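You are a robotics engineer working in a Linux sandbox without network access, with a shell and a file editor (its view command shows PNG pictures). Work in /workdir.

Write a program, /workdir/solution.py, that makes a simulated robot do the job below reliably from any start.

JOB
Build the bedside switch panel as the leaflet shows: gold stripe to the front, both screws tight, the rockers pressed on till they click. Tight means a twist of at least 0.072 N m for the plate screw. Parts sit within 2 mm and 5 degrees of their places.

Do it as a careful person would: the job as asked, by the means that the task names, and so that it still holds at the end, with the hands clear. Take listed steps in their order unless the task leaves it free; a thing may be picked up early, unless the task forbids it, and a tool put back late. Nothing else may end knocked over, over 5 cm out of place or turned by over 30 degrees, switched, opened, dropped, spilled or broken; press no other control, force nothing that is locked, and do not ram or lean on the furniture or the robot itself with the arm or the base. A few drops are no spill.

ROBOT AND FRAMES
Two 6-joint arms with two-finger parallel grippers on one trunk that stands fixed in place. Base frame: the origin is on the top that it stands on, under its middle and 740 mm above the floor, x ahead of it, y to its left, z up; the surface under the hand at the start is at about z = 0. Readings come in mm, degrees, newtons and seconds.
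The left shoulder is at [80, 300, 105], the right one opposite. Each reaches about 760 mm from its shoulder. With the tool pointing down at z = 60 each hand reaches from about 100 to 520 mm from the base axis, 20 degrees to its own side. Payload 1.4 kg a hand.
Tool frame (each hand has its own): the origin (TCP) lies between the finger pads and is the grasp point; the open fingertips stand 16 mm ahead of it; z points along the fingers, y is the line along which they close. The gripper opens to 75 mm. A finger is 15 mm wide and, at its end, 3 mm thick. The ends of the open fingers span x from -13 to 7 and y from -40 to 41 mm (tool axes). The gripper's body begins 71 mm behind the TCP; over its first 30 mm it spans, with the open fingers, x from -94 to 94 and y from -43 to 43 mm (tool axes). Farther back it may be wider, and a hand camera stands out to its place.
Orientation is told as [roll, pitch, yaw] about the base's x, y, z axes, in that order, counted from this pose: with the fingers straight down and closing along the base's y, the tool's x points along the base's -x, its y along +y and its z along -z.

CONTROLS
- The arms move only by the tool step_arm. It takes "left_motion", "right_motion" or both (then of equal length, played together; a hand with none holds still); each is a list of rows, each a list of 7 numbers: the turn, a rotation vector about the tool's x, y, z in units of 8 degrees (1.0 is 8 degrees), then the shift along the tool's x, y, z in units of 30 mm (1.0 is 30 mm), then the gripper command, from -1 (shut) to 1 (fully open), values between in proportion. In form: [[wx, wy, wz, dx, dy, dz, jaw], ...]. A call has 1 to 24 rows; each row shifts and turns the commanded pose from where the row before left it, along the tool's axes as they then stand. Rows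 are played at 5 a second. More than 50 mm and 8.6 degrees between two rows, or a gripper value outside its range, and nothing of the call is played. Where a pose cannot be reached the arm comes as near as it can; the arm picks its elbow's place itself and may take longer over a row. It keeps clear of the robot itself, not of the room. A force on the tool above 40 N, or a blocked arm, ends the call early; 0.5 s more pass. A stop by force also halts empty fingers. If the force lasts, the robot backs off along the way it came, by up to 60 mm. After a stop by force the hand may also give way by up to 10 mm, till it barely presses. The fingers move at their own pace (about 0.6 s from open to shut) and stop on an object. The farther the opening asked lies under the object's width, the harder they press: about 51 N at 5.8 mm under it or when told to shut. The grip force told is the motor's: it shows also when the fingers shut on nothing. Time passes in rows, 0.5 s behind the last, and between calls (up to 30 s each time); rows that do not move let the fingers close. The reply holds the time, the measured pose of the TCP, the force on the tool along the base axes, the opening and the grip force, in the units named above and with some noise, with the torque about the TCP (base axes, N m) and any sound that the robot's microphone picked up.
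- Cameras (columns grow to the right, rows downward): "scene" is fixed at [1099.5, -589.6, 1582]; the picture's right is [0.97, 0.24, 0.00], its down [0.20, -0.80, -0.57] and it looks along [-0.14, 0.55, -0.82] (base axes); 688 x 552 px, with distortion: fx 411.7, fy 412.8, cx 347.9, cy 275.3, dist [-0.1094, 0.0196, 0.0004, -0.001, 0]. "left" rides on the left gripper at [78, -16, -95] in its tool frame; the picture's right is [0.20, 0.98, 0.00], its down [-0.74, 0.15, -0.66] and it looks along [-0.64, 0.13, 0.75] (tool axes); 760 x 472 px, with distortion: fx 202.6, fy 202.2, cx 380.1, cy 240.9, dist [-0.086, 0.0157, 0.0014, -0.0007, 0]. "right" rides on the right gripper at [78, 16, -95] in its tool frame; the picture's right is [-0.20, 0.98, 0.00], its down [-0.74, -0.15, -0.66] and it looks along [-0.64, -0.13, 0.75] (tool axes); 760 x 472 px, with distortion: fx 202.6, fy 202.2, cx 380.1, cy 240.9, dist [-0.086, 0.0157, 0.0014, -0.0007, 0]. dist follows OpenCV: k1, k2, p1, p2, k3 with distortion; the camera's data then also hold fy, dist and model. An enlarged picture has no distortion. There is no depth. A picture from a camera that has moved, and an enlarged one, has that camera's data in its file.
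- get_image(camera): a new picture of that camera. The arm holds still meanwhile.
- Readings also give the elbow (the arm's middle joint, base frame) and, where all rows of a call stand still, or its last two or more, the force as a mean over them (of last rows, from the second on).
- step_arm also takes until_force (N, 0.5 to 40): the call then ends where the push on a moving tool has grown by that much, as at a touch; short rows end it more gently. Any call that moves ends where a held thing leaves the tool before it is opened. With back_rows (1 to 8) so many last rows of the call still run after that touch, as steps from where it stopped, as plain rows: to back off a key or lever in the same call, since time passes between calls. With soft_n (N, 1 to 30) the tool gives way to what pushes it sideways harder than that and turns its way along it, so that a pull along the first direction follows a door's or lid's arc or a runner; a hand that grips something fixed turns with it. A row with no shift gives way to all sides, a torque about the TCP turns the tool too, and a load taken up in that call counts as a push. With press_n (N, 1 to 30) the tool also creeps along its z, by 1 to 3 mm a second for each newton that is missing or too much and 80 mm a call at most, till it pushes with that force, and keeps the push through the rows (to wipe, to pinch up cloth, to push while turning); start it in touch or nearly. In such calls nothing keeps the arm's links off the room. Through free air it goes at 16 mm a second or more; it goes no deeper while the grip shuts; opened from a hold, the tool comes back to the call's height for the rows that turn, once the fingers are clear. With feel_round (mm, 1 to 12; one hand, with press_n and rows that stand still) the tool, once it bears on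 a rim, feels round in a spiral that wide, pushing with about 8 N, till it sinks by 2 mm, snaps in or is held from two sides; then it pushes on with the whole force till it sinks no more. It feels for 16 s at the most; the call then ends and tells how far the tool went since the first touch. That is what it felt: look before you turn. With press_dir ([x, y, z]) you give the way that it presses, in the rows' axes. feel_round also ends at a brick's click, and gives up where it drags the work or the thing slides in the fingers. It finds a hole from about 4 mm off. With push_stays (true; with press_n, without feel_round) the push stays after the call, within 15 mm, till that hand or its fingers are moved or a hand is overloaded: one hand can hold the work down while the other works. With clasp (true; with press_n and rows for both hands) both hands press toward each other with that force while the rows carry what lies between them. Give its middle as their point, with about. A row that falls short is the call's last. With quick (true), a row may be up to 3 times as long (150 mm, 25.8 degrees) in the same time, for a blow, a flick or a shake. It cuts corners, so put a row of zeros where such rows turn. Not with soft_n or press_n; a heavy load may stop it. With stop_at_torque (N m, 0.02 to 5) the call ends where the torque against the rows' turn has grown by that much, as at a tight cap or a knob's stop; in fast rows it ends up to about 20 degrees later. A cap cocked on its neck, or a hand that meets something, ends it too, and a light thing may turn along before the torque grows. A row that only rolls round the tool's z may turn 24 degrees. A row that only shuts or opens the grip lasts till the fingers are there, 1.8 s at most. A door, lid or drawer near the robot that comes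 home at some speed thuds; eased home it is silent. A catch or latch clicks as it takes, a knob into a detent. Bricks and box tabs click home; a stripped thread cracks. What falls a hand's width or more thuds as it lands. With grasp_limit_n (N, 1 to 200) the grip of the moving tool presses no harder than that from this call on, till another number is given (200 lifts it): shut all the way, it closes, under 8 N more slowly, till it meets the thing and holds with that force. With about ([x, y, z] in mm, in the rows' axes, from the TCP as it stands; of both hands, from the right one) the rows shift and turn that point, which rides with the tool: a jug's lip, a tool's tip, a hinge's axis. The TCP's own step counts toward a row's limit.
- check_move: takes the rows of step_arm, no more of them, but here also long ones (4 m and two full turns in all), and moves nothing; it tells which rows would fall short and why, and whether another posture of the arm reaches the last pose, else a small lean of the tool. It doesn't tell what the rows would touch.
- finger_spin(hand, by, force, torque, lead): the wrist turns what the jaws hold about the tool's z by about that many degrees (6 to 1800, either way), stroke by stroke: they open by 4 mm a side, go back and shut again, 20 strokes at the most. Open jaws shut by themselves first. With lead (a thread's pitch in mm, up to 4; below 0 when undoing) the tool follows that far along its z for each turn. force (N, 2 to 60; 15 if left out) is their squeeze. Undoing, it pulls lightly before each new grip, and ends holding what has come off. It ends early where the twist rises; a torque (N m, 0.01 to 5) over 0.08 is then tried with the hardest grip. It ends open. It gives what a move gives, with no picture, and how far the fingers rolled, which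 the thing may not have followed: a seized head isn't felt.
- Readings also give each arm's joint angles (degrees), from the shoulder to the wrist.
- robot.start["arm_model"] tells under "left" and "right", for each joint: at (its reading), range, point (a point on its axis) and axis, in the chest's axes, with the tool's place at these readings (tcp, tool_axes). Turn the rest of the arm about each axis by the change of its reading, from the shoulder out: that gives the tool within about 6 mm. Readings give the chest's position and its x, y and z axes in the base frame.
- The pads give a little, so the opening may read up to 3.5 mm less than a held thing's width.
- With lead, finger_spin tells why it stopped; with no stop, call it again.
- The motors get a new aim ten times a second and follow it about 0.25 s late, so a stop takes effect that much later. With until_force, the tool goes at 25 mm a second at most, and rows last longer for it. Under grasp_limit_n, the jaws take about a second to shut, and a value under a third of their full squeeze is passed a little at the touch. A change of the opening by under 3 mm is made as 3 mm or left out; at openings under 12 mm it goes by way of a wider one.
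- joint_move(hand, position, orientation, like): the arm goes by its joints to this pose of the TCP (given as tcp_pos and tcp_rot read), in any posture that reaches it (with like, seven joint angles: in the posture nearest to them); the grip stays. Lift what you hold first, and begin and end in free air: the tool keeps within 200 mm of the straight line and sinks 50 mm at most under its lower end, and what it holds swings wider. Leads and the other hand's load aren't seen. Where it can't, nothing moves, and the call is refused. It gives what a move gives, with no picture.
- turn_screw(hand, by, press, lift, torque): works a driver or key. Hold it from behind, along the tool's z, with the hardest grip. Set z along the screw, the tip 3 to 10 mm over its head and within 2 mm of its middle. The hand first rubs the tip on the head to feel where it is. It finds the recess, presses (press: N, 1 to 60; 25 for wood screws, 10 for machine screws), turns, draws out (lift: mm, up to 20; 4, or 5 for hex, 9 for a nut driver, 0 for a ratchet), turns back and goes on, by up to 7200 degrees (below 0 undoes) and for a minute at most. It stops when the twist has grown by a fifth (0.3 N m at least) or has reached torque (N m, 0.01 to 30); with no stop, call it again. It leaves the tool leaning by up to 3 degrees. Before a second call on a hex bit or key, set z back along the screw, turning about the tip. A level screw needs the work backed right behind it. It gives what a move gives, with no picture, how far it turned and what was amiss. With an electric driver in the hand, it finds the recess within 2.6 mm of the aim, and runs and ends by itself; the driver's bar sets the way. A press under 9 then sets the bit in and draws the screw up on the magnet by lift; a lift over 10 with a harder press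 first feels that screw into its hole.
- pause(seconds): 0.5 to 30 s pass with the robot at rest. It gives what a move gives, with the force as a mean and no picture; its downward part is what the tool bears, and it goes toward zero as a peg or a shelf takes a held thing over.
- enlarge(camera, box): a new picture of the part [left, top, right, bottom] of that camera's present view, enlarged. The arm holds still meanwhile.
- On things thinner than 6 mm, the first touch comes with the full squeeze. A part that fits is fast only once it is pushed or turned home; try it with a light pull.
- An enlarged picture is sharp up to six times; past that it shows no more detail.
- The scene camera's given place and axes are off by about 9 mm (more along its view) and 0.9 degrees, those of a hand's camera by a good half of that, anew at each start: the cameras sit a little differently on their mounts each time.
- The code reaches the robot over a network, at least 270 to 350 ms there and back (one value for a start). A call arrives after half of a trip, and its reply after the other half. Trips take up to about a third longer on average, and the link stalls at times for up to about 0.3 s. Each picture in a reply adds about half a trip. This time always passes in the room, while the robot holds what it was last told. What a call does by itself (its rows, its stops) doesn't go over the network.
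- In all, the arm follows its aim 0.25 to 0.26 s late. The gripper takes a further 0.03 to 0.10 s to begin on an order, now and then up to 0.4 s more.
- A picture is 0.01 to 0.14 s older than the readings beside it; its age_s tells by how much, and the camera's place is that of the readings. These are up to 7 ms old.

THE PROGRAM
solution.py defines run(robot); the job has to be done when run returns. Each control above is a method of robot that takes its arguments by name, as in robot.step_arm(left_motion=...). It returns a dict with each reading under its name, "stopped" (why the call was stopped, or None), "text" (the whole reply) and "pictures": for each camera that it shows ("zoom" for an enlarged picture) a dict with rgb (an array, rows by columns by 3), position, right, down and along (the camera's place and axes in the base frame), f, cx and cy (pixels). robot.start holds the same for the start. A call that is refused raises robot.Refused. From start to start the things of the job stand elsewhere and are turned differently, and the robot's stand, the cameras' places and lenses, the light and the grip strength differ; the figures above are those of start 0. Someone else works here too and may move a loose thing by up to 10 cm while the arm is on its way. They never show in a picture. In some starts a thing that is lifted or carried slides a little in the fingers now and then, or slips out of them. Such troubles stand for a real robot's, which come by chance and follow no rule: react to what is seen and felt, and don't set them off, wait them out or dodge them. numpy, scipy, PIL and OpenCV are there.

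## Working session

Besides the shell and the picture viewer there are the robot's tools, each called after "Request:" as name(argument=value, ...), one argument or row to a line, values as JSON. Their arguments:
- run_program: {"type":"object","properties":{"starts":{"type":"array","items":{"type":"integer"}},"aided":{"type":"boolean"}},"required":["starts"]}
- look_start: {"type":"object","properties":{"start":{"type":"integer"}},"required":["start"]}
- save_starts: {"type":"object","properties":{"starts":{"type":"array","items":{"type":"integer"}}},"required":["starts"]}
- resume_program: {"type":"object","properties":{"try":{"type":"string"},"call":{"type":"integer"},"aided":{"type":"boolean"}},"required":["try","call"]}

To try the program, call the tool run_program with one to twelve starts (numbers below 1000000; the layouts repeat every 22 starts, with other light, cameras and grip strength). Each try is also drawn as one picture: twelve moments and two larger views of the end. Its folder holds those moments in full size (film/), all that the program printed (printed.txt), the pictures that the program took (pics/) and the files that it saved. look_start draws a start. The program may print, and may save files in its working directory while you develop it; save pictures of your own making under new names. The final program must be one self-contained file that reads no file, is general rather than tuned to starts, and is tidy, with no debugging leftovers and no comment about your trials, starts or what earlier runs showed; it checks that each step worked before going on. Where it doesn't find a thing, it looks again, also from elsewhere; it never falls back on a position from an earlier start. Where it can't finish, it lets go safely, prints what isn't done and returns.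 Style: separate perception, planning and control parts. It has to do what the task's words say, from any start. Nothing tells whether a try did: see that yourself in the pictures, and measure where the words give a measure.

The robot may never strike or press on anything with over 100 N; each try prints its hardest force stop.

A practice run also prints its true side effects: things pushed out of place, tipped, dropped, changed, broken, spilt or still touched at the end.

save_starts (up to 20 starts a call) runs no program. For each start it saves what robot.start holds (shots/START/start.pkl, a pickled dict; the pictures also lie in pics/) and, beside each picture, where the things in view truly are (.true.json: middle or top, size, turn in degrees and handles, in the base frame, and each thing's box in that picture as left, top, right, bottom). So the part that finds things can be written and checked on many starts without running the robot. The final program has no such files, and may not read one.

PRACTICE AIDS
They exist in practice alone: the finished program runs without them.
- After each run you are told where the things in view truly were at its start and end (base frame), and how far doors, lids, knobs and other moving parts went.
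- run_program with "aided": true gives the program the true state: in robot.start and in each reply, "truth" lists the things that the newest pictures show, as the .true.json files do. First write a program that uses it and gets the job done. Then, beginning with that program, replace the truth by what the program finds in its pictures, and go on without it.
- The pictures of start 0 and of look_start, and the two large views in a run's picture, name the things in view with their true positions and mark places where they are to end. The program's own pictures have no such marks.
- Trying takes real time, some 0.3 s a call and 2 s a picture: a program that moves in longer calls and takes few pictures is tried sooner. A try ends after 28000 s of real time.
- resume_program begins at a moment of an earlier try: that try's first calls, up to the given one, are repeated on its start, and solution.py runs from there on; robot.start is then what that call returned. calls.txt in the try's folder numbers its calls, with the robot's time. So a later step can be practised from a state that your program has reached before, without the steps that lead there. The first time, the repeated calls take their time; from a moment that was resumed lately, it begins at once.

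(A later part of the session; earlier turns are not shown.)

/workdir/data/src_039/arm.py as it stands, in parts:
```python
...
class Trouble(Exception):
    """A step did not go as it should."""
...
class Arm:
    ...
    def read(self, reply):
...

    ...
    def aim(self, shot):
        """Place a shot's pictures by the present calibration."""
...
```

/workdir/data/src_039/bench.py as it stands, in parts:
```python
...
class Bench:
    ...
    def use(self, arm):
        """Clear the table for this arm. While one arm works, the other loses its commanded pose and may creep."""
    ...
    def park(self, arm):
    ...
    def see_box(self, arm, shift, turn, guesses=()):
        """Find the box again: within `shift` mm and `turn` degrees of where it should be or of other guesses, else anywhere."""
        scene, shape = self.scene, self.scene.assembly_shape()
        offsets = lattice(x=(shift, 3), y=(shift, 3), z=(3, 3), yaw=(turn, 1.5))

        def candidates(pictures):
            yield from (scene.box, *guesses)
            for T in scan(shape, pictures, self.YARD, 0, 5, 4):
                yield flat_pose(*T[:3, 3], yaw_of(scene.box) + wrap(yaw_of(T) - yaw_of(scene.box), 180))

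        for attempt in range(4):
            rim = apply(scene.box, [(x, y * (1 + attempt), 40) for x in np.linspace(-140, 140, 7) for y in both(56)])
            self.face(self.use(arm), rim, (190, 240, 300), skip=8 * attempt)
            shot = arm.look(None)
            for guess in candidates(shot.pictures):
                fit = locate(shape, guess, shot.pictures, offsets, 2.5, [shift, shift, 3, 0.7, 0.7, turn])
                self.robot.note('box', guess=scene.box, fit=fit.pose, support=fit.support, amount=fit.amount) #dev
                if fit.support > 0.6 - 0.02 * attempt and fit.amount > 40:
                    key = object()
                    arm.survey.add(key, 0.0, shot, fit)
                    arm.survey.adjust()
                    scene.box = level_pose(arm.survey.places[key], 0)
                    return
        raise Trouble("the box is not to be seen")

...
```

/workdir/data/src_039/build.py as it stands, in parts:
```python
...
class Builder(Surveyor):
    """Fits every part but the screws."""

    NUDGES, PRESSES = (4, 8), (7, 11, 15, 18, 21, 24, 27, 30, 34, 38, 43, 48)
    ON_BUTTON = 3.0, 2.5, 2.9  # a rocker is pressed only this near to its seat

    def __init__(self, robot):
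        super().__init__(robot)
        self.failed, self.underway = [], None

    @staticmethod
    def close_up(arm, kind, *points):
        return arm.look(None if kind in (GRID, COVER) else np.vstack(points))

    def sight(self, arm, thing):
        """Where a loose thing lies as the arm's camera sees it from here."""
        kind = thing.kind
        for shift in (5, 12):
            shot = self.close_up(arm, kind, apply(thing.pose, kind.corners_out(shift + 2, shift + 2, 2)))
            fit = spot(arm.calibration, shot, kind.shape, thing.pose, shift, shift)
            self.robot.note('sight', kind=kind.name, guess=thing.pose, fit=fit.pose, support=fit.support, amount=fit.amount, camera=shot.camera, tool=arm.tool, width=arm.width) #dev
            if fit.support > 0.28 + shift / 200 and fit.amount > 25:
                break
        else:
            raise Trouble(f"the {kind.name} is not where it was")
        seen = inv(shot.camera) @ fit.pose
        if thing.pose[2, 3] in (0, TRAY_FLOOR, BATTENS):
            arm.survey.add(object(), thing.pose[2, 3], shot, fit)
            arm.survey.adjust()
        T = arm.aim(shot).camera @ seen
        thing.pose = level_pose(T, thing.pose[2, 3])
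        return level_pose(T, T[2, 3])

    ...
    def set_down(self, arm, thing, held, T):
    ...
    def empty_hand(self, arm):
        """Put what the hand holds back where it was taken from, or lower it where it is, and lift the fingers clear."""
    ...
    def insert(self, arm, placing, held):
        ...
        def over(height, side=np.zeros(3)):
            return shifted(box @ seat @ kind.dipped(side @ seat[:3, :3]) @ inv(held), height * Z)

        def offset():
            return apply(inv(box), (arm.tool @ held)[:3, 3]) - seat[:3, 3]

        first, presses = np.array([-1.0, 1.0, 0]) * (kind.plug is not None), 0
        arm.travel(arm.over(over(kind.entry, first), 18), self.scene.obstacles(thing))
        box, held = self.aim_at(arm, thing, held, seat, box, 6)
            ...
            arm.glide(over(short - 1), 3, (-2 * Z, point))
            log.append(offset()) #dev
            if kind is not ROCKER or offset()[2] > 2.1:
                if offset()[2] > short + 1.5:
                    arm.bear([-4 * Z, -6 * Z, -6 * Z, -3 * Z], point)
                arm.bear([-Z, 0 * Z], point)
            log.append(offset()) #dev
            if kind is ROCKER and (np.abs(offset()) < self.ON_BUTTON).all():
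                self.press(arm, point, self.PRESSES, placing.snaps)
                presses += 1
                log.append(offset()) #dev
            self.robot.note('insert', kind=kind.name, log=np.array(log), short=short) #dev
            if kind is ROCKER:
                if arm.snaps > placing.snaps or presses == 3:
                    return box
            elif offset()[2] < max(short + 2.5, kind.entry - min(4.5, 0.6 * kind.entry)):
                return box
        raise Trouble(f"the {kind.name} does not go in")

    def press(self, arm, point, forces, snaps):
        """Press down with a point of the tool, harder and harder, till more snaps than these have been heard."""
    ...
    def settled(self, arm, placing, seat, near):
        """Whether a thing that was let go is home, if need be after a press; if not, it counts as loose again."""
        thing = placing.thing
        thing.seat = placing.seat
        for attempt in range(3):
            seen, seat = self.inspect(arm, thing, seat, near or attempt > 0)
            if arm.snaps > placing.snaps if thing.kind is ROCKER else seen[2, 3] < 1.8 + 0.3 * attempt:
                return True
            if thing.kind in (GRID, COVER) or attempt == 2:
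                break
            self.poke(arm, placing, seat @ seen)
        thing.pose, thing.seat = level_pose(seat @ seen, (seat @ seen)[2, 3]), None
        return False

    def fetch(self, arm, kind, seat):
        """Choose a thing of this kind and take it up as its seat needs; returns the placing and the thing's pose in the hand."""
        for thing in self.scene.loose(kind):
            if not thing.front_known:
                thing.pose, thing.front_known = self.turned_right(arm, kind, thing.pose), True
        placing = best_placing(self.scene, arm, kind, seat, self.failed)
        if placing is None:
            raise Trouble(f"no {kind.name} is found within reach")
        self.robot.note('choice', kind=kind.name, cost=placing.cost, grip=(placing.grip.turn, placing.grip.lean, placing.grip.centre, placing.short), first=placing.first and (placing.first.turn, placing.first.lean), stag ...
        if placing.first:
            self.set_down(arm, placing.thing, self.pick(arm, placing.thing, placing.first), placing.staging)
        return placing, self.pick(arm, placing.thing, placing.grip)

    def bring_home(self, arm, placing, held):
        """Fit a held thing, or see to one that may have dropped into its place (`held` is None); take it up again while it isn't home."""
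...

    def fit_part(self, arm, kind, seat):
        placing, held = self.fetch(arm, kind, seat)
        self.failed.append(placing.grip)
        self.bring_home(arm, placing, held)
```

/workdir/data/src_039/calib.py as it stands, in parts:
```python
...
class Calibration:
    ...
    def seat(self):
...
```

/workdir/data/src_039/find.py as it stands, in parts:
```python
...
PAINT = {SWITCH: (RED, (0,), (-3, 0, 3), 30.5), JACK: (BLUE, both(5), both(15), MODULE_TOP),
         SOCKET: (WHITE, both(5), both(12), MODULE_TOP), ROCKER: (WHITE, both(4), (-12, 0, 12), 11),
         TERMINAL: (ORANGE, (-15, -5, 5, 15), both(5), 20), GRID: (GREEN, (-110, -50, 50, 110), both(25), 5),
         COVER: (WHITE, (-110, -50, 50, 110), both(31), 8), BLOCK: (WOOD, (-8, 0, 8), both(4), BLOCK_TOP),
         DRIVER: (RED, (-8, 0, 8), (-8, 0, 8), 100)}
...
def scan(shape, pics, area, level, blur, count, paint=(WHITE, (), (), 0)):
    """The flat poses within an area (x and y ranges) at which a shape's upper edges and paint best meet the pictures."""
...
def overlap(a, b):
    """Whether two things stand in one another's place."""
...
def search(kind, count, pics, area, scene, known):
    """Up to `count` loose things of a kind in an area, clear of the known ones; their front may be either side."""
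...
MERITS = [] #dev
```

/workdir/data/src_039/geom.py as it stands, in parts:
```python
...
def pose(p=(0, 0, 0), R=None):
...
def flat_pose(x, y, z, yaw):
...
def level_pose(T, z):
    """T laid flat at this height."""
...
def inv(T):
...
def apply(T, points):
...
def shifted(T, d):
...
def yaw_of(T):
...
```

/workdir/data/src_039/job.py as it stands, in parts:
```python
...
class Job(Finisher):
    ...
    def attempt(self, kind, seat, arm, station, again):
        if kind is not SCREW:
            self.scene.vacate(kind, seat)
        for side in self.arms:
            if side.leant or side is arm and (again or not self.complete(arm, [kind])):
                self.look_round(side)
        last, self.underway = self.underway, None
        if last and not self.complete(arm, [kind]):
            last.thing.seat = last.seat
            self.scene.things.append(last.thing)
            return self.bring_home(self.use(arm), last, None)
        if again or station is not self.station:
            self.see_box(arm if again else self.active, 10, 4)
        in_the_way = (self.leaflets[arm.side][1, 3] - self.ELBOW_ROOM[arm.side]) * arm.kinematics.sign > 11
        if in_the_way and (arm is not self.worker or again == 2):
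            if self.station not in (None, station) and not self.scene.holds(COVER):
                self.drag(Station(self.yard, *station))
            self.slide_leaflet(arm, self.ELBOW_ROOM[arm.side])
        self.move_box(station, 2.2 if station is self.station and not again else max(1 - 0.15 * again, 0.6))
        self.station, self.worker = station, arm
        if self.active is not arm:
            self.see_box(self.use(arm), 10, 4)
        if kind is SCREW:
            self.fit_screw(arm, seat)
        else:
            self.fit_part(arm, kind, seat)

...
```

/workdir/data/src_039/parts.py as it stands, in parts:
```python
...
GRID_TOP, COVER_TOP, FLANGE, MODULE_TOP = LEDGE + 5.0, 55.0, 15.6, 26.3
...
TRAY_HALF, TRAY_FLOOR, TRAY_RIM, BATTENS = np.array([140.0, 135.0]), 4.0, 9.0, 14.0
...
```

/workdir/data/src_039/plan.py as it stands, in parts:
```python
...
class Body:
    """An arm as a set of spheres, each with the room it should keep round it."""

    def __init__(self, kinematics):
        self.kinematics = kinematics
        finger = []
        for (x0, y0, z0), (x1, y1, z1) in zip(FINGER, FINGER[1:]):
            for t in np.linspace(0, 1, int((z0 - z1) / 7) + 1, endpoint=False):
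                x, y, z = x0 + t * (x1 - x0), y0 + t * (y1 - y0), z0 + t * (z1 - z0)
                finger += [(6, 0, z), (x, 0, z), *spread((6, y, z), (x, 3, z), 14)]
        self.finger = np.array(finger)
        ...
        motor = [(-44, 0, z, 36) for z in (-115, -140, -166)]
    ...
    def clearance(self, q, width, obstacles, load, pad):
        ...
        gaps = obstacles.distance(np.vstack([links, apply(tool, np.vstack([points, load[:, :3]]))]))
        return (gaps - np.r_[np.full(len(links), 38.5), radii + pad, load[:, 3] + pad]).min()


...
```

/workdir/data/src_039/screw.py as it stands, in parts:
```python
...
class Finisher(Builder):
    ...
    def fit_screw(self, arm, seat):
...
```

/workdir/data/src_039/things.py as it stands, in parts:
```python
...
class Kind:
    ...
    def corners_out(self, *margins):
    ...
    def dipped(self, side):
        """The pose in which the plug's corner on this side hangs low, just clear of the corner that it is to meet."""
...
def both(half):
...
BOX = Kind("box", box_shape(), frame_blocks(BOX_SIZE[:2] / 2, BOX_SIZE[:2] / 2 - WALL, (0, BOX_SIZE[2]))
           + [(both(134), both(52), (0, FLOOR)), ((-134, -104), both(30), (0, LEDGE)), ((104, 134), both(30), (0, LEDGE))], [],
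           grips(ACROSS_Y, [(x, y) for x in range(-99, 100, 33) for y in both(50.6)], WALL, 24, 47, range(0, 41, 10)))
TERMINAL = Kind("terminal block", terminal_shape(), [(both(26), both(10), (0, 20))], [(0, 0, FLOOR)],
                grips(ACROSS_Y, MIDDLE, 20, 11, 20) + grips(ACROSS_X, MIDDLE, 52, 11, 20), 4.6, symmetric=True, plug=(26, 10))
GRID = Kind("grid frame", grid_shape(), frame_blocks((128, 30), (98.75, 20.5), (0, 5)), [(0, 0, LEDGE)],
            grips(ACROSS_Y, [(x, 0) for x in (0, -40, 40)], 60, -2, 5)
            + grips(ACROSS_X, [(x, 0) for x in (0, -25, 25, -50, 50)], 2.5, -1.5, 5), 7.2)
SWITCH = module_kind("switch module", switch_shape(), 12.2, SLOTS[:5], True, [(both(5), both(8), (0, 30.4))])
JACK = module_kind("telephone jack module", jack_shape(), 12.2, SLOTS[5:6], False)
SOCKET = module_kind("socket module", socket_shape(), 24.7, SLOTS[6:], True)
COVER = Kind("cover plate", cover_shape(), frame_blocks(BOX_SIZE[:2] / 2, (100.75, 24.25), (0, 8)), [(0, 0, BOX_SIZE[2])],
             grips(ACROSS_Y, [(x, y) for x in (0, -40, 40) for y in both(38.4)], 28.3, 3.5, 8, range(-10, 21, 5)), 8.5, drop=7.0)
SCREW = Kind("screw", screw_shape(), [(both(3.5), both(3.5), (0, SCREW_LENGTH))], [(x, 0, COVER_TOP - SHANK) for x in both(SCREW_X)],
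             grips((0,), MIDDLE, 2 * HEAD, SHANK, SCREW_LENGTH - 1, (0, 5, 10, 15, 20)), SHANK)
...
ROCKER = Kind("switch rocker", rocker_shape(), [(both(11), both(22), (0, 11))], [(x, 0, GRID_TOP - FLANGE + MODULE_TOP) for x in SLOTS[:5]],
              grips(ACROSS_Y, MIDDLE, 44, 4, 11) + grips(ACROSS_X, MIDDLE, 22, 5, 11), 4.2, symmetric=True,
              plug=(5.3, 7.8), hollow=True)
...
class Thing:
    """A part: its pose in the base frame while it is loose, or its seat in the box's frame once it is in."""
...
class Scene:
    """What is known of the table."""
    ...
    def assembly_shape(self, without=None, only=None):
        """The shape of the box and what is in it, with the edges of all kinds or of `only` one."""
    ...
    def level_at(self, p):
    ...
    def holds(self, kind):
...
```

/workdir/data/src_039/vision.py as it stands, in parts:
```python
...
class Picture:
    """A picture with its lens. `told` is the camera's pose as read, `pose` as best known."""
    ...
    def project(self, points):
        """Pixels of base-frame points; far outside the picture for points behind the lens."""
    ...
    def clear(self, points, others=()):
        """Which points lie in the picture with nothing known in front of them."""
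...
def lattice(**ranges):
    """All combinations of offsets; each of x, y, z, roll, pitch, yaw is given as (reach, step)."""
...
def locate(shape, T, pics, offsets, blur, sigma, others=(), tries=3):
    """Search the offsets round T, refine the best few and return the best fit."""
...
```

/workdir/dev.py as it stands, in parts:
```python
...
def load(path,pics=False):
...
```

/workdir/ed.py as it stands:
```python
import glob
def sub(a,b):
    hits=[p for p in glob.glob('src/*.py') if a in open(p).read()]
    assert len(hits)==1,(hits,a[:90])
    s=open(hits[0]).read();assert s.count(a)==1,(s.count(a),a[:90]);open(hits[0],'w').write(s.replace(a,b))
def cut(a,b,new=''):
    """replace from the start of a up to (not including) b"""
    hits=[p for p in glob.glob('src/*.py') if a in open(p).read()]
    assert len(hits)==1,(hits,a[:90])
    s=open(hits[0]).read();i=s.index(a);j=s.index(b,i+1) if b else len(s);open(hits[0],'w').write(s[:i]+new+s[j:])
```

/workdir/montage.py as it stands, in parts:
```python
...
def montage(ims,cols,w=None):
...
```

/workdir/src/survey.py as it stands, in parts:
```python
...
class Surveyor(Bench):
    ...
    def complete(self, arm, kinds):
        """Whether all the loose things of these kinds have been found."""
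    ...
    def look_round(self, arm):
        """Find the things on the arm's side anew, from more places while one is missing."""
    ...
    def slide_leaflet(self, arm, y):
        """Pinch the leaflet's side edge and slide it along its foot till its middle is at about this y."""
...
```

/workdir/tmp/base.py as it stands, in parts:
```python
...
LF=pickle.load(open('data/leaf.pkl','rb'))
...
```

```bash
cd /workdir && sed -n '/def look_round/,$p' src/survey.py; sed -n '/^def scan/,$p' src/find.py | grep -v '^$'
```

```text
    def look_round(self, arm):
        """Find the things on the arm's side anew, from more places while one is missing."""
        shots = []
        for attempt in range(3):
            shots += self.tour(self.use(arm), self.scene.obstacles(), attempt > 0)
            self.take_in(arm, shots)
            if self.complete(arm, self.STOCK[arm.side]):
                break
        self.find_leaflet(arm, shots, self.leaflets[arm.side])
        arm.leant = False

    def slide_leaflet(self, arm, y):
        """Pinch the leaflet's side edge and slide it along its foot till its middle is at about this y."""
        scene, opening = self.scene, 40
        self.use(arm).opening, scene.give = opening, Scene.GIVES[0]
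        home, edge = self.homes[arm.side], edge_grip(arm.kinematics.sign)
        grip = scene.leaflet @ edge
        shift = (home @ pose((y - home[1, 3]) * X) @ edge - grip)[:3, 3]
        arm.travel(grip @ pose(-30 * Z), scene.obstacles())
        arm.glide(grip, 12)
        arm.fingers(0)
        start = arm.tool
        if 1.5 < arm.width < 9:
            arm.shove([shifted(start, t * shift) for t in np.linspace(0, 1, 7)], [unit(shift)] * 7, 1.3, 3.5, True)
            felt = np.linalg.norm(arm.strain) / np.linalg.norm(arm.bias(unit(shift), TIP)) #dev
            arm.glide(arm.tool)
            self.robot.note('slide', width=arm.width, felt=felt, shift=shift, made=twist(inv(start) @ arm.tool), before=scene.leaflet) #dev
        made, before = (arm.tool - start)[:3, 3] * (1, 1, 0), dict(self.leaflets)
        self.leaflets[arm.side] = shifted(scene.leaflet, made)
        arm.fingers(opening)
        arm.glide(shifted(grip, made) @ pose(-30 * Z), 12)
        self.look_round(arm)
        self.leaflets = {side: scene.leaflet @ inv(before[arm.side]) @ T for side, T in before.items()}
        self.yard = Yard(scene, self.arms)

    def turned_right(self, arm, kind, T):
        """T, or T turned half round, as close pictures of the telling end of a thing show it to be."""
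        region, lead = np.array(list(itertools.product(*self.TELLS[kind])), float), 0.0
        region = min((region, region * (-1, 1, 1)), key=lambda end: np.linalg.norm(apply(T, end).mean(0) - arm.kinematics.base))
        for attempt in range(4):
            self.face(self.use(arm), apply(T, region), (170, 220, 280), skip=10 * attempt)
            shot = arm.look(apply(T, region + np.sign(region - region.mean(0)) * (8, 8, 0)))
            fit = spot(arm.calibration, shot, kind.shape, T, 5, 3)
            if fit.support > 0.4:
                lead += facing(kind.shape, fit.pose, shot.pictures)
            self.robot.note('facing', kind=kind.name, lead=lead, support=fit.support) #dev
            if abs(lead) > 0.2:
                return T @ pose(R=rot("z", 0 if lead > 0 else 180))
        raise Trouble(f"the front of the {kind.name} can't be told from its back")
def scan(shape, pics, area, level, blur, count, paint=(WHITE, (), (), 0)):
    """The flat poses within an area (x and y ranges) at which a shape's upper edges and paint best meet the pictures."""
    points, directions, weights = upper_edges(shape, 3 * blur)
    painted = np.array([(x, y, paint[3]) for x in paint[1] for y in paint[2]]).reshape(-1, 3)
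    points, weights = np.vstack([points, painted]), np.r_[weights, np.full(len(painted), 0.3) / max(len(painted), 1)]
    radius = np.linalg.norm(points[:, :2], axis=1).max()
    rim = int(radius / blur) + 2
    xs, ys = (np.arange(min(span) - rim * blur, max(span) + rim * blur, blur) for span in area)
    cells = np.stack(np.meshgrid(xs, ys, 0.0, indexing="ij"), -1)[:, :, 0]
    heights = np.round(points[:, 2] / blur) * blur
    plans = {h: evidence(pics, cells + (level + h) * Z, blur, paint[0]) for h in set(heights)}
    size, yaws = np.array(cells.shape[:2]) - 2 * rim, np.arange(-90, 90, np.degrees(1.1 * blur / radius))
    scores = np.zeros((len(yaws), *size), np.float32)
    for score, yaw in zip(scores, yaws):
        places = np.round((points @ rot("z", yaw).T)[:, :2] / blur).astype(int) + rim
        layers = np.r_[np.round((directions + np.radians(yaw)) * 12 / np.pi) % 12, [12] * len(painted)].astype(int)
        for (i, j), layer, h, weight in zip(places, layers, heights, weights):
            score += weight * plans[h][layer, i:i + size[0], j:j + size[1]]
    best = scores.max(0)
    peaks = np.argwhere(best == ndimage.maximum_filter(best, 5))
    peaks = peaks[np.argsort(-best[tuple(peaks.T)])[:count]]
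    return [flat_pose(xs[i + rim], ys[j + rim], level, yaws[scores[:, i, j].argmax()]) for i, j in peaks]
def overlap(a, b):
    """Whether two things stand in one another's place."""
    return any((np.abs(apply(inv(one.pose), other.pose[:3, 3])[:2]) < one.kind.high[:2] + other.kind.high[:2].min() - 4).all()
               for one, other in ((a, b), (b, a)))
def search(kind, count, pics, area, scene, known):
    """Up to `count` loose things of a kind in an area, clear of the known ones; their front may be either side."""
    rise, blur = (BATTENS / TRAY_FLOOR, 4) if kind in (GRID, COVER) else (1, 2)
    offsets, fits = lattice(x=(blur + 1, 1.5), y=(blur + 1, 1.5), yaw=(12 / blur, 6 / blur)), []
    for T in scan(kind.shape, pics, area, rise * TRAY_FLOOR, blur, 3 * count + 3, PAINT[kind]):
        T[2, 3] = rise * scene.level_at(T[:3, 3])
        taken = scene.behind_leaflet(T[:3, 3]) or any(overlap(Thing(kind, T), other) for other in known)
        if not taken and off_colour(kind, T, pics) < 0.35:
            fit = locate(kind.shape, T, pics, offsets, 1.5, [4, 4, 1, 0.2, 0.2, 6], tries=1)
            merit = fit.support - 1.5 * max(off_colour(kind, fit.pose, pics) - 0.15, 0)
            MERITS.append((kind, merit, fit, off_colour(kind, fit.pose, pics))) #dev
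            if merit > 0.36 and fit.amount > 10:
                fits.append((merit, Thing(kind, flat_pose(*fit.pose[:2, 3], T[2, 3], yaw_of(fit.pose)))))
    found = []
    for _, thing in sorted(fits, key=lambda item: -item[0]):
        if len(found) < count and not any(overlap(thing, other) for other in found):
            found.append(thing)
    return found
def facing(shape, T, pics):
    """Above 0 if the pictures show a lopsided shape turned as at T, below 0 if they show it turned half round."""
    marks, doubt = shape.lopsided(), [1, 1, 1, 0.2, 0.2, 0.5]
    one, other = (support_at(marks, refine(shape, T @ pose(R=rot("z", turn)), pics, doubt).pose, pics) for turn in (0, 180))
    return one - other
MERITS = [] #dev
```

```bash
cd /workdir && sed -n '/def stock/,/def look_round/p' src/survey.py | grep -v '^$' | grep -v '#dev' | head -62; sed -n '/^class Scene/,$p' src/things.py | grep -v '^$' | sed -n '/def loose/,/def assembly(/p;/def level_at/,+4p' | head -40
```

```text
    def stock(self, arm, shots):
        """The loose things on the arm's side that these shots show."""
        pics, found = self.aimed(arm, shots), []
        known = [] if self.scene.box is None else [Thing(BOX, self.scene.box)]
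        for pic, box in itertools.product(pics, known):
            pic.hidden_by.append((self.scene.assembly_shape(), box.pose))
        for kind, count in self.wanted(arm).items():
            if count:
                found += search(kind, count, pics, ((210, 665), arm.kinematics.sign * np.array([40, 570])), self.scene, known + found)
        return found
    def take_in(self, arm, shots):
        """Note where the arm's tray and the loose things on its side now are."""
        scene, found = self.scene, self.stock(arm, shots)
        fit = locate(TRAY, scene.trays[arm.side], self.aimed(arm, shots), lattice(x=(16, 2), y=(16, 2), yaw=(6, 1)), 2,
                     [15, 15, 0.3, 0.1, 0.1, 5], [(thing.kind.shape, thing.pose) for thing in found])
        if fit.support > 0.4:
            scene.trays[arm.side] = level_pose(fit.pose, 0)
        scene.renew(self.STOCK[arm.side], found)
    def complete(self, arm, kinds):
        """Whether all the loose things of these kinds have been found."""
        wanted = self.wanted(arm)
        return all(len(self.scene.loose(kind)) >= wanted[kind] for kind in kinds if kind in wanted)
    def look_round(self, arm):
    def level_at(self, p):
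        on_tray = any((np.abs(apply(inv(T), p)[:2]) < TRAY_HALF).all() for T in self.trays.values())
        return TRAY_FLOOR * on_tray
    def behind_leaflet(self, p):
        x, y, _ = apply(inv(self.leaflet), p)
    def loose(self, kind):
        return [thing for thing in self.things if thing.kind is kind and thing.seat is None]
    def holds(self, kind):
        return [thing for thing in self.things if thing.kind is kind and thing.seat is not None]
    def seated_at(self, seat):
        return next((thing for thing in self.things if thing.seat is seat), None)
    def vacate(self, kind, seat):
        """Forget the thing of this kind that is noted at a seat, either way round."""
        gone = [thing for thing in self.holds(kind) if np.allclose(thing.seat[:3, 3], seat[:3, 3])]
        self.things = [thing for thing in self.things if thing not in gone]
    def obstacles(self, without=None):
        return self.surroundings(without).joined(self.assembly(without), self.box)
```

```bash
cd /workdir && sed -n '/def renew/,/^$/p' src/things.py; sed -n '/def wanted/,/^$/p' src/survey.py; grep -n "^def spot_seated" -A22 src/calib.py | cut -c1-175; grep -n "COVER_TOP\b.*=\|MODULE_TOP.*=" src/parts.py | head -3; cat tmp/base.py | head -20; head -c 600 runs/039_start133/pics/1387_left.json
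```

```text
    def renew(self, kinds, found):
        """Replace the loose things of these kinds by those just found; a block keeps its ends apart."""
        for old, new in itertools.product(self.loose(BLOCK), found):
            if new.kind is BLOCK:
                new.pose = flat_pose(*new.pose[:3, 3], yaw_of(old.pose) + wrap(yaw_of(new.pose) - yaw_of(old.pose), 180))
        missing = {BLOCK, DRIVER} - {thing.kind for thing in found}
        self.things = [t for t in self.things if t.seat is not None or t.kind not in kinds or t.kind in missing] + found

    def wanted(self, arm):
        """How many things of each kind should lie loose on the arm's side."""
        return {kind: count - len(self.scene.holds(kind)) for kind, count in self.STOCK[arm.side].items()}

159:def spot_seated(calibration, shot, shape, rest, seat):
160-    """Fit a thing that was let go at its seat; `rest` is what stands round it, in the seat's frame.
161-    Returns the fit, with its pose in that frame, and the seat's pose."""
162-    seat = spot(calibration, shot, rest, seat, 1.5, 1.0, [(shape, seat)]).pose
163-    doubt, others = [0.6, 0.6, 5.0, 0.7, 0.7, 0.5], [(rest, seat)]
164-    home = refine(shape, seat, shot.pictures, [0.6, 0.6, 0.5, 0.3, 0.3, 0.5], others, reach=1)
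165-    high = locate(shape, shifted(seat, 7 * Z), shot.pictures, lattice(x=(1, 1), y=(1, 1), z=(6, 1)), 1.0, doubt, others)
166-    fit = high if high.support > home.support + 0.06 else home
167-    fit.pose = inv(seat) @ fit.pose
168-    return fit, seat
169-
170-
171-def spot_held_screw(shot, tool, held):
172-    """Fit a screw whose head is between the fingers. How far it has swung round the pads shows by where its shank ends."""
173-    pics, end, beyond = shot.pictures, screw_end_shape(), Shape().rod(0, 0, (-5.5, -1.5), 2.48)
174-    firm = locate(SCREW.shape, tool @ held, pics, lattice(x=(2, 0.5), y=(2, 0.5)), 0.5, [2, 2, 0.03, 0.05, 0.05, 0.05])
175-    head = pose(apply(firm.pose, (SHANK + 2) * Z), tool[:3, :3])
176-    poses = [head @ pose(R=rot("y", angle)) @ inv(head) @ firm.pose for angle in range(-24, 25, 2)]
177-    end_in_view = [T for T in poses if np.linalg.norm(np.cross(unit((T - pics[0].pose)[:3, 3]), T[:3, 2])) > 0.27]
178-    swung = [refine(SCREW.shape, T, pics, [0.3, 0.3, 0.1, 0.7, 0.7, 0.05]) for T in end_in_view]
179-
180-    def merit(fit):
181-        swing = np.linalg.norm(difference(fit.pose, firm.pose)[3:])
8:GRID_TOP, COVER_TOP, FLANGE, MODULE_TOP = LEDGE + 5.0, 55.0, 15.6, 26.3
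66:    return s.block((-half, half), (-23.6, 23.6), (FLANGE + 2, MODULE_TOP), fillet=1, foot=0.5)
70:    return module_shape(12.2).block((-5, 5), (-7.5, 7.5), (MODULE_TOP, 30.5), fillet=0.8, foot=1)
import sys,pickle,json,os
for f in os.environ.get('SRC','geom vision parts things calib plan').split(): exec(compile(open(f'src/{f}.py').read(),f'src/{f}.py','exec'))
from dev import *
import vis; vis.TRACE=Trace
from vis import draw,montage
exec(open('tmp/aid.py').read())
LF=pickle.load(open('data/leaf.pkl','rb'))
def truth(st):
    T={}
    for c in ('scene','left','right'):
        for t in json.load(open(f'shots/{st}/pics/000_{c}.true.json'))['things']: T[t['name'],tuple(t['centre'])]=t
    return list(T.values())
def scene_of(st): return aided_scene(truth(st),LF[int(st)%10])
{"position": [453.3, 104.9, 238.7], "right": [-0.9958, 0.0219, -0.0893], "down": [-0.0212, 0.8907, 0.4541], "along": [0.0895, 0.4541, -0.8864], "f": 202.6, "cx": 380.1, "cy": 240.9, "fy": 202.2, "dist": [-0.086, 0.0157, 0.0014, -0.0007, 0], "model": "radial", "age_s": 0.084}
```

```bash
cd /workdir && P=runs/039_start133/pics; ./py montage.py tmp/m1.png 4 300 $P/1322_zoom.png $P/1335_zoom.png $P/1387_left.png $P/1390_zoom.png $P/1409_zoom.png $P/1427_zoom.png $P/1445_zoom.png $P/1459_zoom.png; for n in 1322 1335 1390 1409 1427 1445 1459; do head -c 36 $P/${n}_zoom.json; done
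```

```text
{"position": [395.3, 68.3, 129.3], "{"position": [402.7, 64.5, 130.5], "{"position": [375.1, 85.4, 144.9], "{"position": [412.8, 88.2, 145.9], "{"position": [420.4, 87.1, 146.2], "{"position": [414.6, 86.7, 146.5], "{"position": [412.5, 66.0, 139.6], "
```

View /workdir/tmp/m1.png

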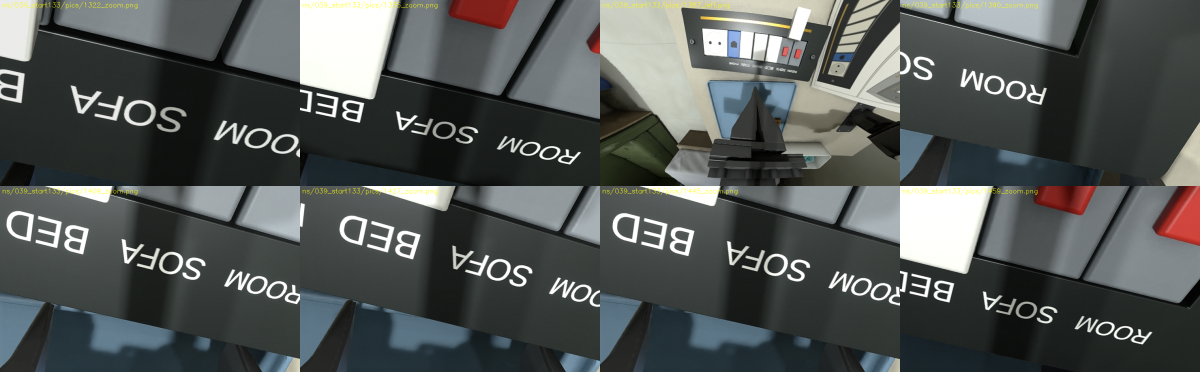

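```bash
cd /workdir && tail -9 runs/039_start136/calls.txt | tr '\n' ';'; ./py - <<'E'
import cv2
a=cv2.imread('runs/039_start136/film.png'); print(a.shape)
import glob
f=sorted(glob.glob('runs/039_start136/film/*.png'))
ims=[cv2.imread(x) for x in (f[0],f[-2],f[-1])]; print(ims[0].shape)
h,w=ims[0].shape[:2]
from montage import montage
cv2.imwrite('tmp/m1.png',montage([cv2.resize(i,(500,int(500*h/w))) for i in ims]+[cv2.resize(a[600:,:640],(500,312)),cv2.resize(a[600:,640:],(500,312))],3))
E
./py tmp/k1.py 038 2>&1 | grep -i "block" | cut -c1-260 | head -12
```

```text
1142 2554.9 s step_arm;1143 2557.1 s step_arm;1144 2557.5 s enlarge;1145 2559.2 s joint_move;1146 2564.3 s step_arm;1147 2565.7 s step_arm;1148 2567.8 s step_arm;1149 2569.0 s joint_move;1150 2573.1 s step_arm;(1000, 1280, 3)
(400, 640, 3)
```

View /workdir/tmp/m1.png

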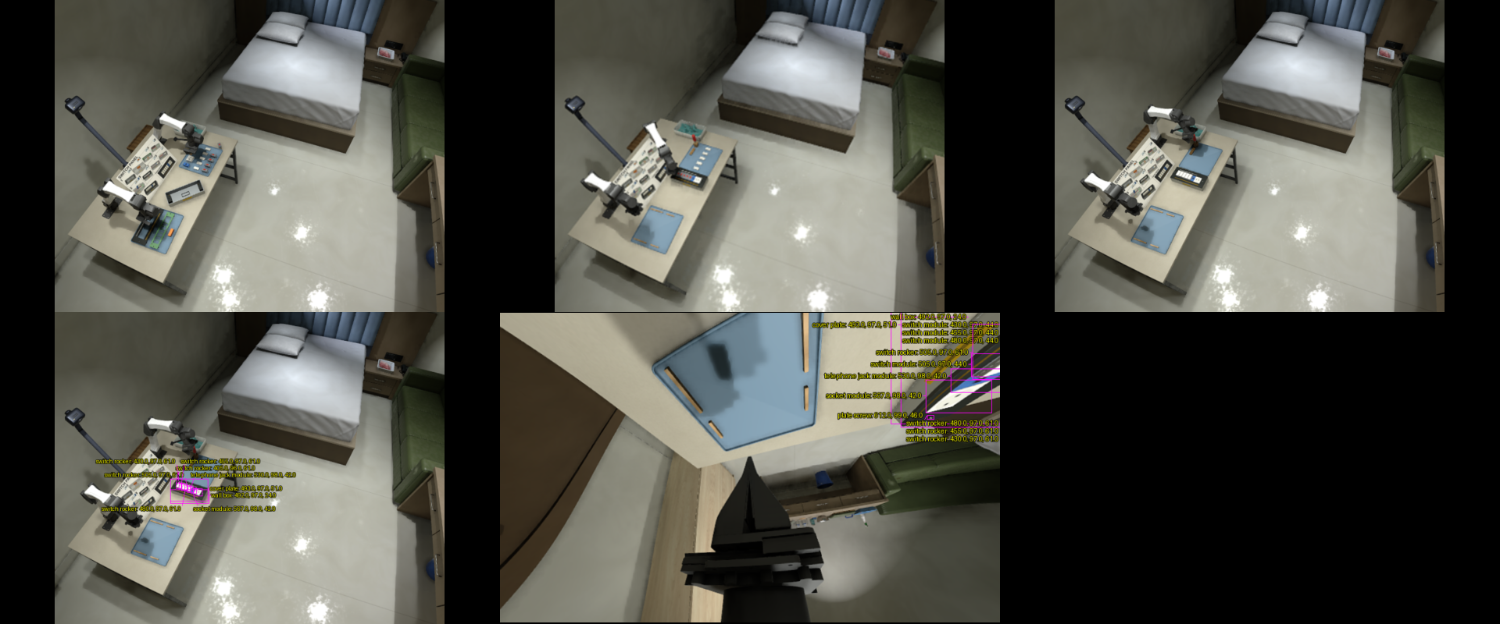

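```bash
cd /workdir && ./py - <<'E'
from ed import *
# A: the hand keeps away from its own shoulder and upper arm
sub('''        return (gaps - np.r_[np.full(len(links), 38.5), radii + pad, load[:, 3] + pad]).min()
''','''        own = np.vstack([np.linspace(pivots[0], pivots[1], 4), links[:18:2]])
        folded = np.linalg.norm(apply(tool, self.hand[:, :3]) - own[:, None], axis=2) - self.hand[:, 3] - self.FOLD
        return min((gaps - np.r_[np.full(len(links), 38.5), radii + pad, load[:, 3] + pad]).min(), folded.min())
''')
sub('''    """An arm as a set of spheres, each with the room it should keep round it."""

''','''    """An arm as a set of spheres, each with the room it should keep round it."""

    FOLD = 64.0  # the hand's least distance from the middle of its own pedestal and upper arm

''')
# B: every grip that was chosen counts as tried, unless the thing was not there
sub('''        else:
            raise Trouble(f"the {kind.name} is not where it was")
''','''        else:
            self.failed = self.failed[:-1]
            raise Trouble(f"the {kind.name} is not where it was")
''')
sub('''        if placing.first:
            self.set_down(''','''        self.failed.append(placing.grip)
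        if placing.first:
            self.set_down(''')
cut('''
    def fit_part(self, arm, kind, seat):''',None,'')
sub('''            self.fit_part(arm, kind, seat)''','''            self.bring_home(arm, *self.fetch(arm, kind, seat))''')
# C: rocker
sub('''    ON_BUTTON = 3.0, 2.5, 2.9  # a rocker is pressed only this near to its seat
''','''    ON_BUTTON, ENGAGED = (3.0, 2.5, 2.9), 1.8  # a rocker is pressed only this near to its seat, and let go only this low
''')
sub('''            return shifted(box @ seat @ kind.dipped(side @ seat[:3, :3]) @ inv(held), height * Z)

        def offset():
            return apply(inv(box), (arm.tool @ held)[:3, 3]) - seat[:3, 3]

        first, presses = np.array([-1.0, 1.0, 0]) * (kind.plug is not None), 0
''','''            return shifted(box @ seat @ kind.dipped(side @ seat[:3, :3]) @ inv(held), height * Z - error)

        def offset():
            return apply(inv(box), (arm.tool @ held)[:3, 3] + error) - seat[:3, 3]

        first, error, presses = np.array([-1.0, 1.0, 0]) * (kind.plug is not None), np.zeros(3), 0
''')
sub('''                self.press(arm, point, self.PRESSES, placing.snaps)
                presses += 1
''','''                height, ray = offset()[2], (arm.tool @ held - arm.frame.pose)[:3, 3]
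                self.press(arm, point, self.PRESSES, placing.snaps)
                # One that stood high and did not snap lay on top of the button, and so nearer to the camera than it seemed.
                error = error + (height > self.ENGAGED) * 0.8 * (kind.entry - 0.3 - height) * ray / ray[2]
                presses += height <= self.ENGAGED
''')
# D
sub('''            if thing.kind in (GRID, COVER) or attempt == 2:''','''            if thing.kind in (GRID, COVER) or thing.kind is ROCKER and seen[2, 3] > self.ON_BUTTON[2] or attempt == 2:''')
# E
sub('''def search(kind, count, pics, area, scene, known):
    """Up to `count` loose things of a kind in an area, clear of the known ones; their front may be either side."""
''','''def search(kind, count, pics, area, scene, known, level=None):
    """Up to `count` loose things of a kind in an area, clear of the known ones, on the table or at this level.
    Their front may be either side."""
''')
sub('''area, rise * TRAY_FLOOR, blur, 3 * count + 3, PAINT[kind]):
        T[2, 3] = rise * scene.level_at(T[:3, 3])
''','''area, level or rise * TRAY_FLOOR, blur, 3 * count + (20 if level else 3), PAINT[kind]):
        T[2, 3] = level or rise * scene.level_at(T[:3, 3])
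''')
sub('''def facing(shape, T, pics):''','''def strays(kind, pics, scene):
    """A thing of this kind that lies loose on top of the cover, if there is one."""
    fitted = [Thing(other, scene.box @ thing.seat) for other in (kind, JACK, SOCKET) for thing in scene.holds(other)]
    return search(kind, 1, pics, apply(scene.box, BOX.corners)[:, :2].T, scene, fitted, COVER_TOP)


def facing(shape, T, pics):''')
sub('''                    scene.box = level_pose(arm.survey.places[key], 0)
                    return
''','''                    scene.box = level_pose(arm.survey.places[key], 0)
                    return arm.aim(shot)
''')
sub('''        if last and not self.complete(arm, [kind]):''','''        if last and (kind is ROCKER and arm.snaps > last.snaps or not self.complete(arm, [kind])):''')
sub('''        if kind is SCREW:
            self.fit_screw(arm, seat)
''','''        if kind is ROCKER and again:
            self.scene.things += strays(kind, self.see_box(arm, 10, 4).pictures, self.scene)
        if kind is SCREW:
            self.fit_screw(arm, seat)
''')
# F
sub('''        for attempt in range(3):
            if self.homes and np.linalg.norm((self.leaflets["left"] - self.homes["left"])[:2, 3]) > 24:
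                self.slide_leaflet(self.left, self.homes["left"][1, 3])
''','''        for _ in range(3):
            if self.homes and np.linalg.norm((self.leaflets["left"] - self.homes["left"])[:2, 3]) > 24:
                try:
                    self.park(self.use(self.left))
                    self.slide_leaflet(self.left, self.homes["left"][1, 3])
                except Trouble as trouble:
                    print(f"leaflet: {trouble}")
                    self.empty_hand(self.left)
                    self.look_round(self.left)
''')
E
tail -5 src/build.py; head -3 src/screw.py
cat > tmp/t40.py <<'E'
import sys,os,glob,time
os.environ['SRC']='geom vision parts things calib find plan plan2 plan3'
exec(open('tmp/base.py').read())
def pic(run,n):
    f=glob.glob(f'runs/{run}/pics/{n}_left.json')[0]; d=json.load(open(f)); d['rgb']=cv2.imread(f[:-4]+'png')[:,:,::-1].copy(); return Picture(d)
def scene(nr):
    s=Scene(); s.things=[]
    for k,idx in ((TERMINAL,[0]),(GRID,[0]),(SWITCH,range(5)),(JACK,[0]),(SOCKET,[0]),(COVER,[0]),(SCREW,[0,1]),(ROCKER,range(5-nr,5))):
        for i in idx:
            t=Thing(k,None); t.seat=k.seats[i]; s.things.append(t)
    s.leaflet=LF[0] if isinstance(LF[0],np.ndarray) else LF[0][0]
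    s.leaflet=shifted(s.leaflet,(-200,0,0))
    return s
cases=[('039_start133',n,3,(469,87,-4)) for n in (1236,1263,1374,1387)]
for run,n,nr,b in cases:
    p=pic(run,n); s=scene(nr)
    fit=locate(s.assembly_shape(),flat_pose(b[0],b[1],0,b[2]),[p],lattice(x=(30,3),y=(30,3),z=(15,3),yaw=(6,1.5)),2.5,[30,30,15,5,5,8])
    s.box=flat_pose(b[0],b[1],0,b[2]); p.pose=s.box@inv(fit.pose)@p.pose
    t=time.time(); MERITS.clear(); r=strays(ROCKER,[p],s)
    print(n,round(fit.support,2),[(x.pose[:3,3].round(),round(yaw_of(x.pose))) for x in r],[round(m[1],2) for m in MERITS],round(time.time()-t,1))
E
./py tmp/t40.py 2>&1 | tail -6 | cut -c1-250
```

```text
                arm.release(placing.grip.width + (4 if placing.short else 8))
            if self.settled(arm, placing, box @ placing.seat, held is not None):
                self.failed, self.underway = [], None
                return
        raise Trouble(f"the {placing.thing.kind.name} does not go home")


# ======================================================================================
1236 0.7 [(array([399., 112.,  55.]), 86)] [np.float64(0.58), np.float64(0.4), np.float64(0.5), np.float64(0.36), np.float64(0.58), np.float64(0.41), np.float64(0.48), np.float64(0.31), np.float64(0.3), np.float64(0.5)] 0.2
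1263 0.68 [(array([443., 128.,  55.]), -94)] [np.float64(0.59), np.float64(0.48), np.float64(0.48), np.float64(0.32), np.float64(0.38), np.float64(0.51), np.float64(0.53), np.float64(0.27), np.float64(0.49), np.float64(0.6)] 0.2
1374 0.7 [(array([385.,  94.,  55.]), -4)] [np.float64(0.79), np.float64(0.58), np.float64(0.64), np.float64(0.31), np.float64(0.5), np.float64(0.36), np.float64(0.48), np.float64(0.31), np.float64(0.46), np.float64(0.47), np.float64(0.54)] 0.2
1387 0.72 [(array([387.,  94.,  55.]), -4)] [np.float64(0.7), np.float64(0.59), np.float64(0.69), np.float64(0.14), np.float64(0.47), np.float64(0.42), np.float64(0.55), np.float64(0.26), np.float64(0.28), np.float64(0.3), np.float64(0.32), np.float6
```

```bash
cd /workdir && sed -n '/^PAINT/,/^def upper_edges/p' src/find.py | grep -v '^$' | head -24; sed -n '/^def off_colour/,/^$/p' src/find.py; grep -n "def colours\|def sample\|def colour\|def hues\|def hue" -A9 src/vision.py | head -30
```

```text
PAINT = {SWITCH: (RED, (0,), (-3, 0, 3), 30.5), JACK: (BLUE, both(5), both(15), MODULE_TOP),
         SOCKET: (WHITE, both(5), both(12), MODULE_TOP), ROCKER: (WHITE, both(4), (-12, 0, 12), 11),
         TERMINAL: (ORANGE, (-15, -5, 5, 15), both(5), 20), GRID: (GREEN, (-110, -50, 50, 110), both(25), 5),
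         COVER: (WHITE, (-110, -50, 50, 110), both(31), 8), BLOCK: (WOOD, (-8, 0, 8), both(4), BLOCK_TOP),
         DRIVER: (RED, (-8, 0, 8), (-8, 0, 8), 100)}
def off_hue(colours, hue):
    colours = colours + 4
    return np.linalg.norm(np.clip(np.log(colours[..., ::2] / colours[..., 1:2]), -0.55, 0.55) - hue, axis=-1)
def off_colour(kind, T, pics):
    """How far the hue of a thing at T lies from that of its kind."""
    hue, xs, ys, z = PAINT[kind]
    points = apply(T, [(x, y, z) for x in xs for y in ys])
    colours = [pic.read(pic.project(points)) for pic in pics if pic.clear(points).all()]
    return off_hue(np.median(np.vstack(colours), 0), hue) if colours else 1.0
def upper_edges(shape, spacing):
def off_colour(kind, T, pics):
    """How far the hue of a thing at T lies from that of its kind."""
    hue, xs, ys, z = PAINT[kind]
    points = apply(T, [(x, y, z) for x in xs for y in ys])
    colours = [pic.read(pic.project(points)) for pic in pics if pic.clear(points).all()]
    return off_hue(np.median(np.vstack(colours), 0), hue) if colours else 1.0

187:    def samples(self, T, pic, step, others=()):
188-        """Edge samples about `step` pixels apart that the picture shows of this shape at pose T."""
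189-        a, b = self.edges[:, 0:3], self.edges[:, 3:6]
190-        distance = np.linalg.norm(apply(T, (a + b) / 2) - pic.pose[:3, 3], axis=1)
191-        length = np.linalg.norm(b - a, axis=1) * pic.focal[0] / np.maximum(distance, 60)
192-        count = np.clip(np.round(length / step), 1, 200).astype(int)
193-        index = np.repeat(np.arange(len(a)), count)
194-        fraction = (np.arange(len(index)) - np.repeat(np.cumsum(count) - count, count) + 0.5) / count[index]
195-        eye = apply(inv(T), pic.pose[:3, 3])
196-        _, _, weight, outer = self.outline(index, fraction, eye)
```

```bash
cd /workdir && ./py - <<'E'
from ed import *
sub('''def search(kind, count, pics, area, scene, known, level=None):
    """Up to `count` loose things of a kind in an area, clear of the known ones, on the table or at this level.
    Their front may be either side."""
''','''def search(kind, count, pics, area, scene, known):
    """Up to `count` loose things of a kind in an area, clear of the known ones; their front may be either side."""
''')
sub('''area, level or rise * TRAY_FLOOR, blur, 3 * count + (20 if level else 3), PAINT[kind]):
        T[2, 3] = level or rise * scene.level_at(T[:3, 3])
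''','''area, rise * TRAY_FLOOR, blur, 3 * count + 3, PAINT[kind]):
        T[2, 3] = rise * scene.level_at(T[:3, 3])
''')
cut('''def strays(kind, pics, scene):''','''def facing(shape, T, pics):''','''def stray_rockers(pic, scene):
    """The rocker that lies loose on top of the cover, if there is one; it is about as white as the socket."""
    def light(thing):
        points = [(x, y, thing.kind.high[2]) for x in both(7) for y in (-17, -8, 8, 17)]
        return np.sort(pic.read(pic.project(apply(thing.pose, points))).mean(1))[1]

    fitted = [Thing(kind, scene.box @ thing.seat) for kind in (SOCKET, JACK, ROCKER) for thing in scene.holds(kind)]
    area, offsets = apply(scene.box, BOX.corners_out(10, 10, 0))[:, :2].T, lattice(x=(3, 1.5), y=(3, 1.5), yaw=(6, 3))
    places = [Thing(ROCKER, T) for T in scan(ROCKER.shape, [pic], area, COVER_TOP, 2, 40, PAINT[ROCKER])]
    fits = [locate(ROCKER.shape, place.pose, [pic], offsets, 1.5, [4, 4, 1, 0.2, 0.2, 6], tries=1) for place in places
            if light(place) > 0.7 * light(fitted[0]) and not any(overlap(place, other) for other in fitted)]
    MERITS[:] = [(0, fit.support, fit) for fit in fits] + [(0, -light(p) / light(fitted[0]), None) for p in places if not any(overlap(p, o) for o in fitted)] #dev
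    fits = sorted((fit for fit in fits if fit.support > 0.45), key=lambda fit: -fit.support)
    return [Thing(ROCKER, level_pose(fit.pose, COVER_TOP)) for fit in fits[:1]]


''')
sub('''strays(kind, self.see_box(arm, 10, 4).pictures, self.scene)''','''stray_rockers(*self.see_box(arm, 10, 4).pictures, self.scene)''')
E
sed -i 's/strays(ROCKER,\[p\],s)/stray_rockers(p,s)/; s/\[round(m\[1\],2) for m in MERITS\]/[round(float(m[1]),2) for m in MERITS if m[1]>0],np.sort([m[1] for m in MERITS])[:5].round(2)/' tmp/t40.py
./py - <<'E'
import re
s=open('tmp/t40.py').read()
s=s.replace("for run,n,nr,b in cases:","""N=pickle.load(open('data/notes38.pkl','rb'))
for run,L in N:
    bs=[(n,kw) for n,name,kw in L if name=='box' and kw['support']>0.6]; n,kw=bs[-1]
    T=kw['fit']; cases.append((run[5:],None,0,(T[0,3],T[1,3],yaw_of(T)),n))
for run,n,nr,b,*m in cases:
    if m:
        c=[(k,r) for k,name,kw,r,w in load('runs/'+run) if k==m[0] and name=='get_image']
        if not c or 'left' not in c[0][1].get('pictures',{}): print(run,'no pic'); continue
        n=m[0]; pic=lambda run,n: Picture(c[0][1]['pictures']['left'])""")
open('tmp/t40.py','w').write(s)
E
./py tmp/t40.py 2>&1 | tail -17 | cut -c1-200
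```

```text
1236 0.7 [(array([395.,  76.,  55.]), -3)] [0.57] [-1.03 -0.64 -0.61 -0.56 -0.55] 0.1
1263 0.68 [(array([394.,  74.,  55.]), -3)] [0.59] [-1.   -0.69 -0.63 -0.58 -0.53] 0.1
1374 0.7 [(array([395.,  50.,  55.]), -8)] [0.58] [-1.04 -0.65 -0.64 -0.56 -0.55] 0.1
1387 0.72 [(array([395.,  50.,  55.]), -7)] [0.59] [-1.02 -0.62 -0.57 -0.54 -0.34] 0.1
Traceback (most recent call last):
  File "/workdir/tmp/t40.py", line 25, in <module>
    fit=locate(s.assembly_shape(),flat_pose(b[0],b[1],0,b[2]),[p],lattice(x=(30,3),y=(30,3),z=(15,3),yaw=(6,1.5)),2.5,[30,30,15,5,5,8])
  File "src/vision.py", line 336, in locate
    scores = score_offsets(shape, T, pics, offsets, blur, others)
  File "src/vision.py", line 311, in score_offsets
    shrink, maps = pic.edge_maps(int(np.clip(round(blur * scale), 1, 10)))
                   ~~~~~~~~~~~~~^^^^^^^^^^^^^^^^^^^^^^^^^^^^^^^^^^^^^^^^^^
  File "src/vision.py", line 63, in edge_maps
    img = cv2.resize(self.smooth, None, fx=1 / shrink, fy=1 / shrink, interpolation=cv2.INTER_AREA)
cv2.error: OpenCV(4.12.0) /io/opencv/modules/imgproc/src/resize.cpp:4214: error: (-215:Assertion failed) !dsize.empty() in function 'resize'
```

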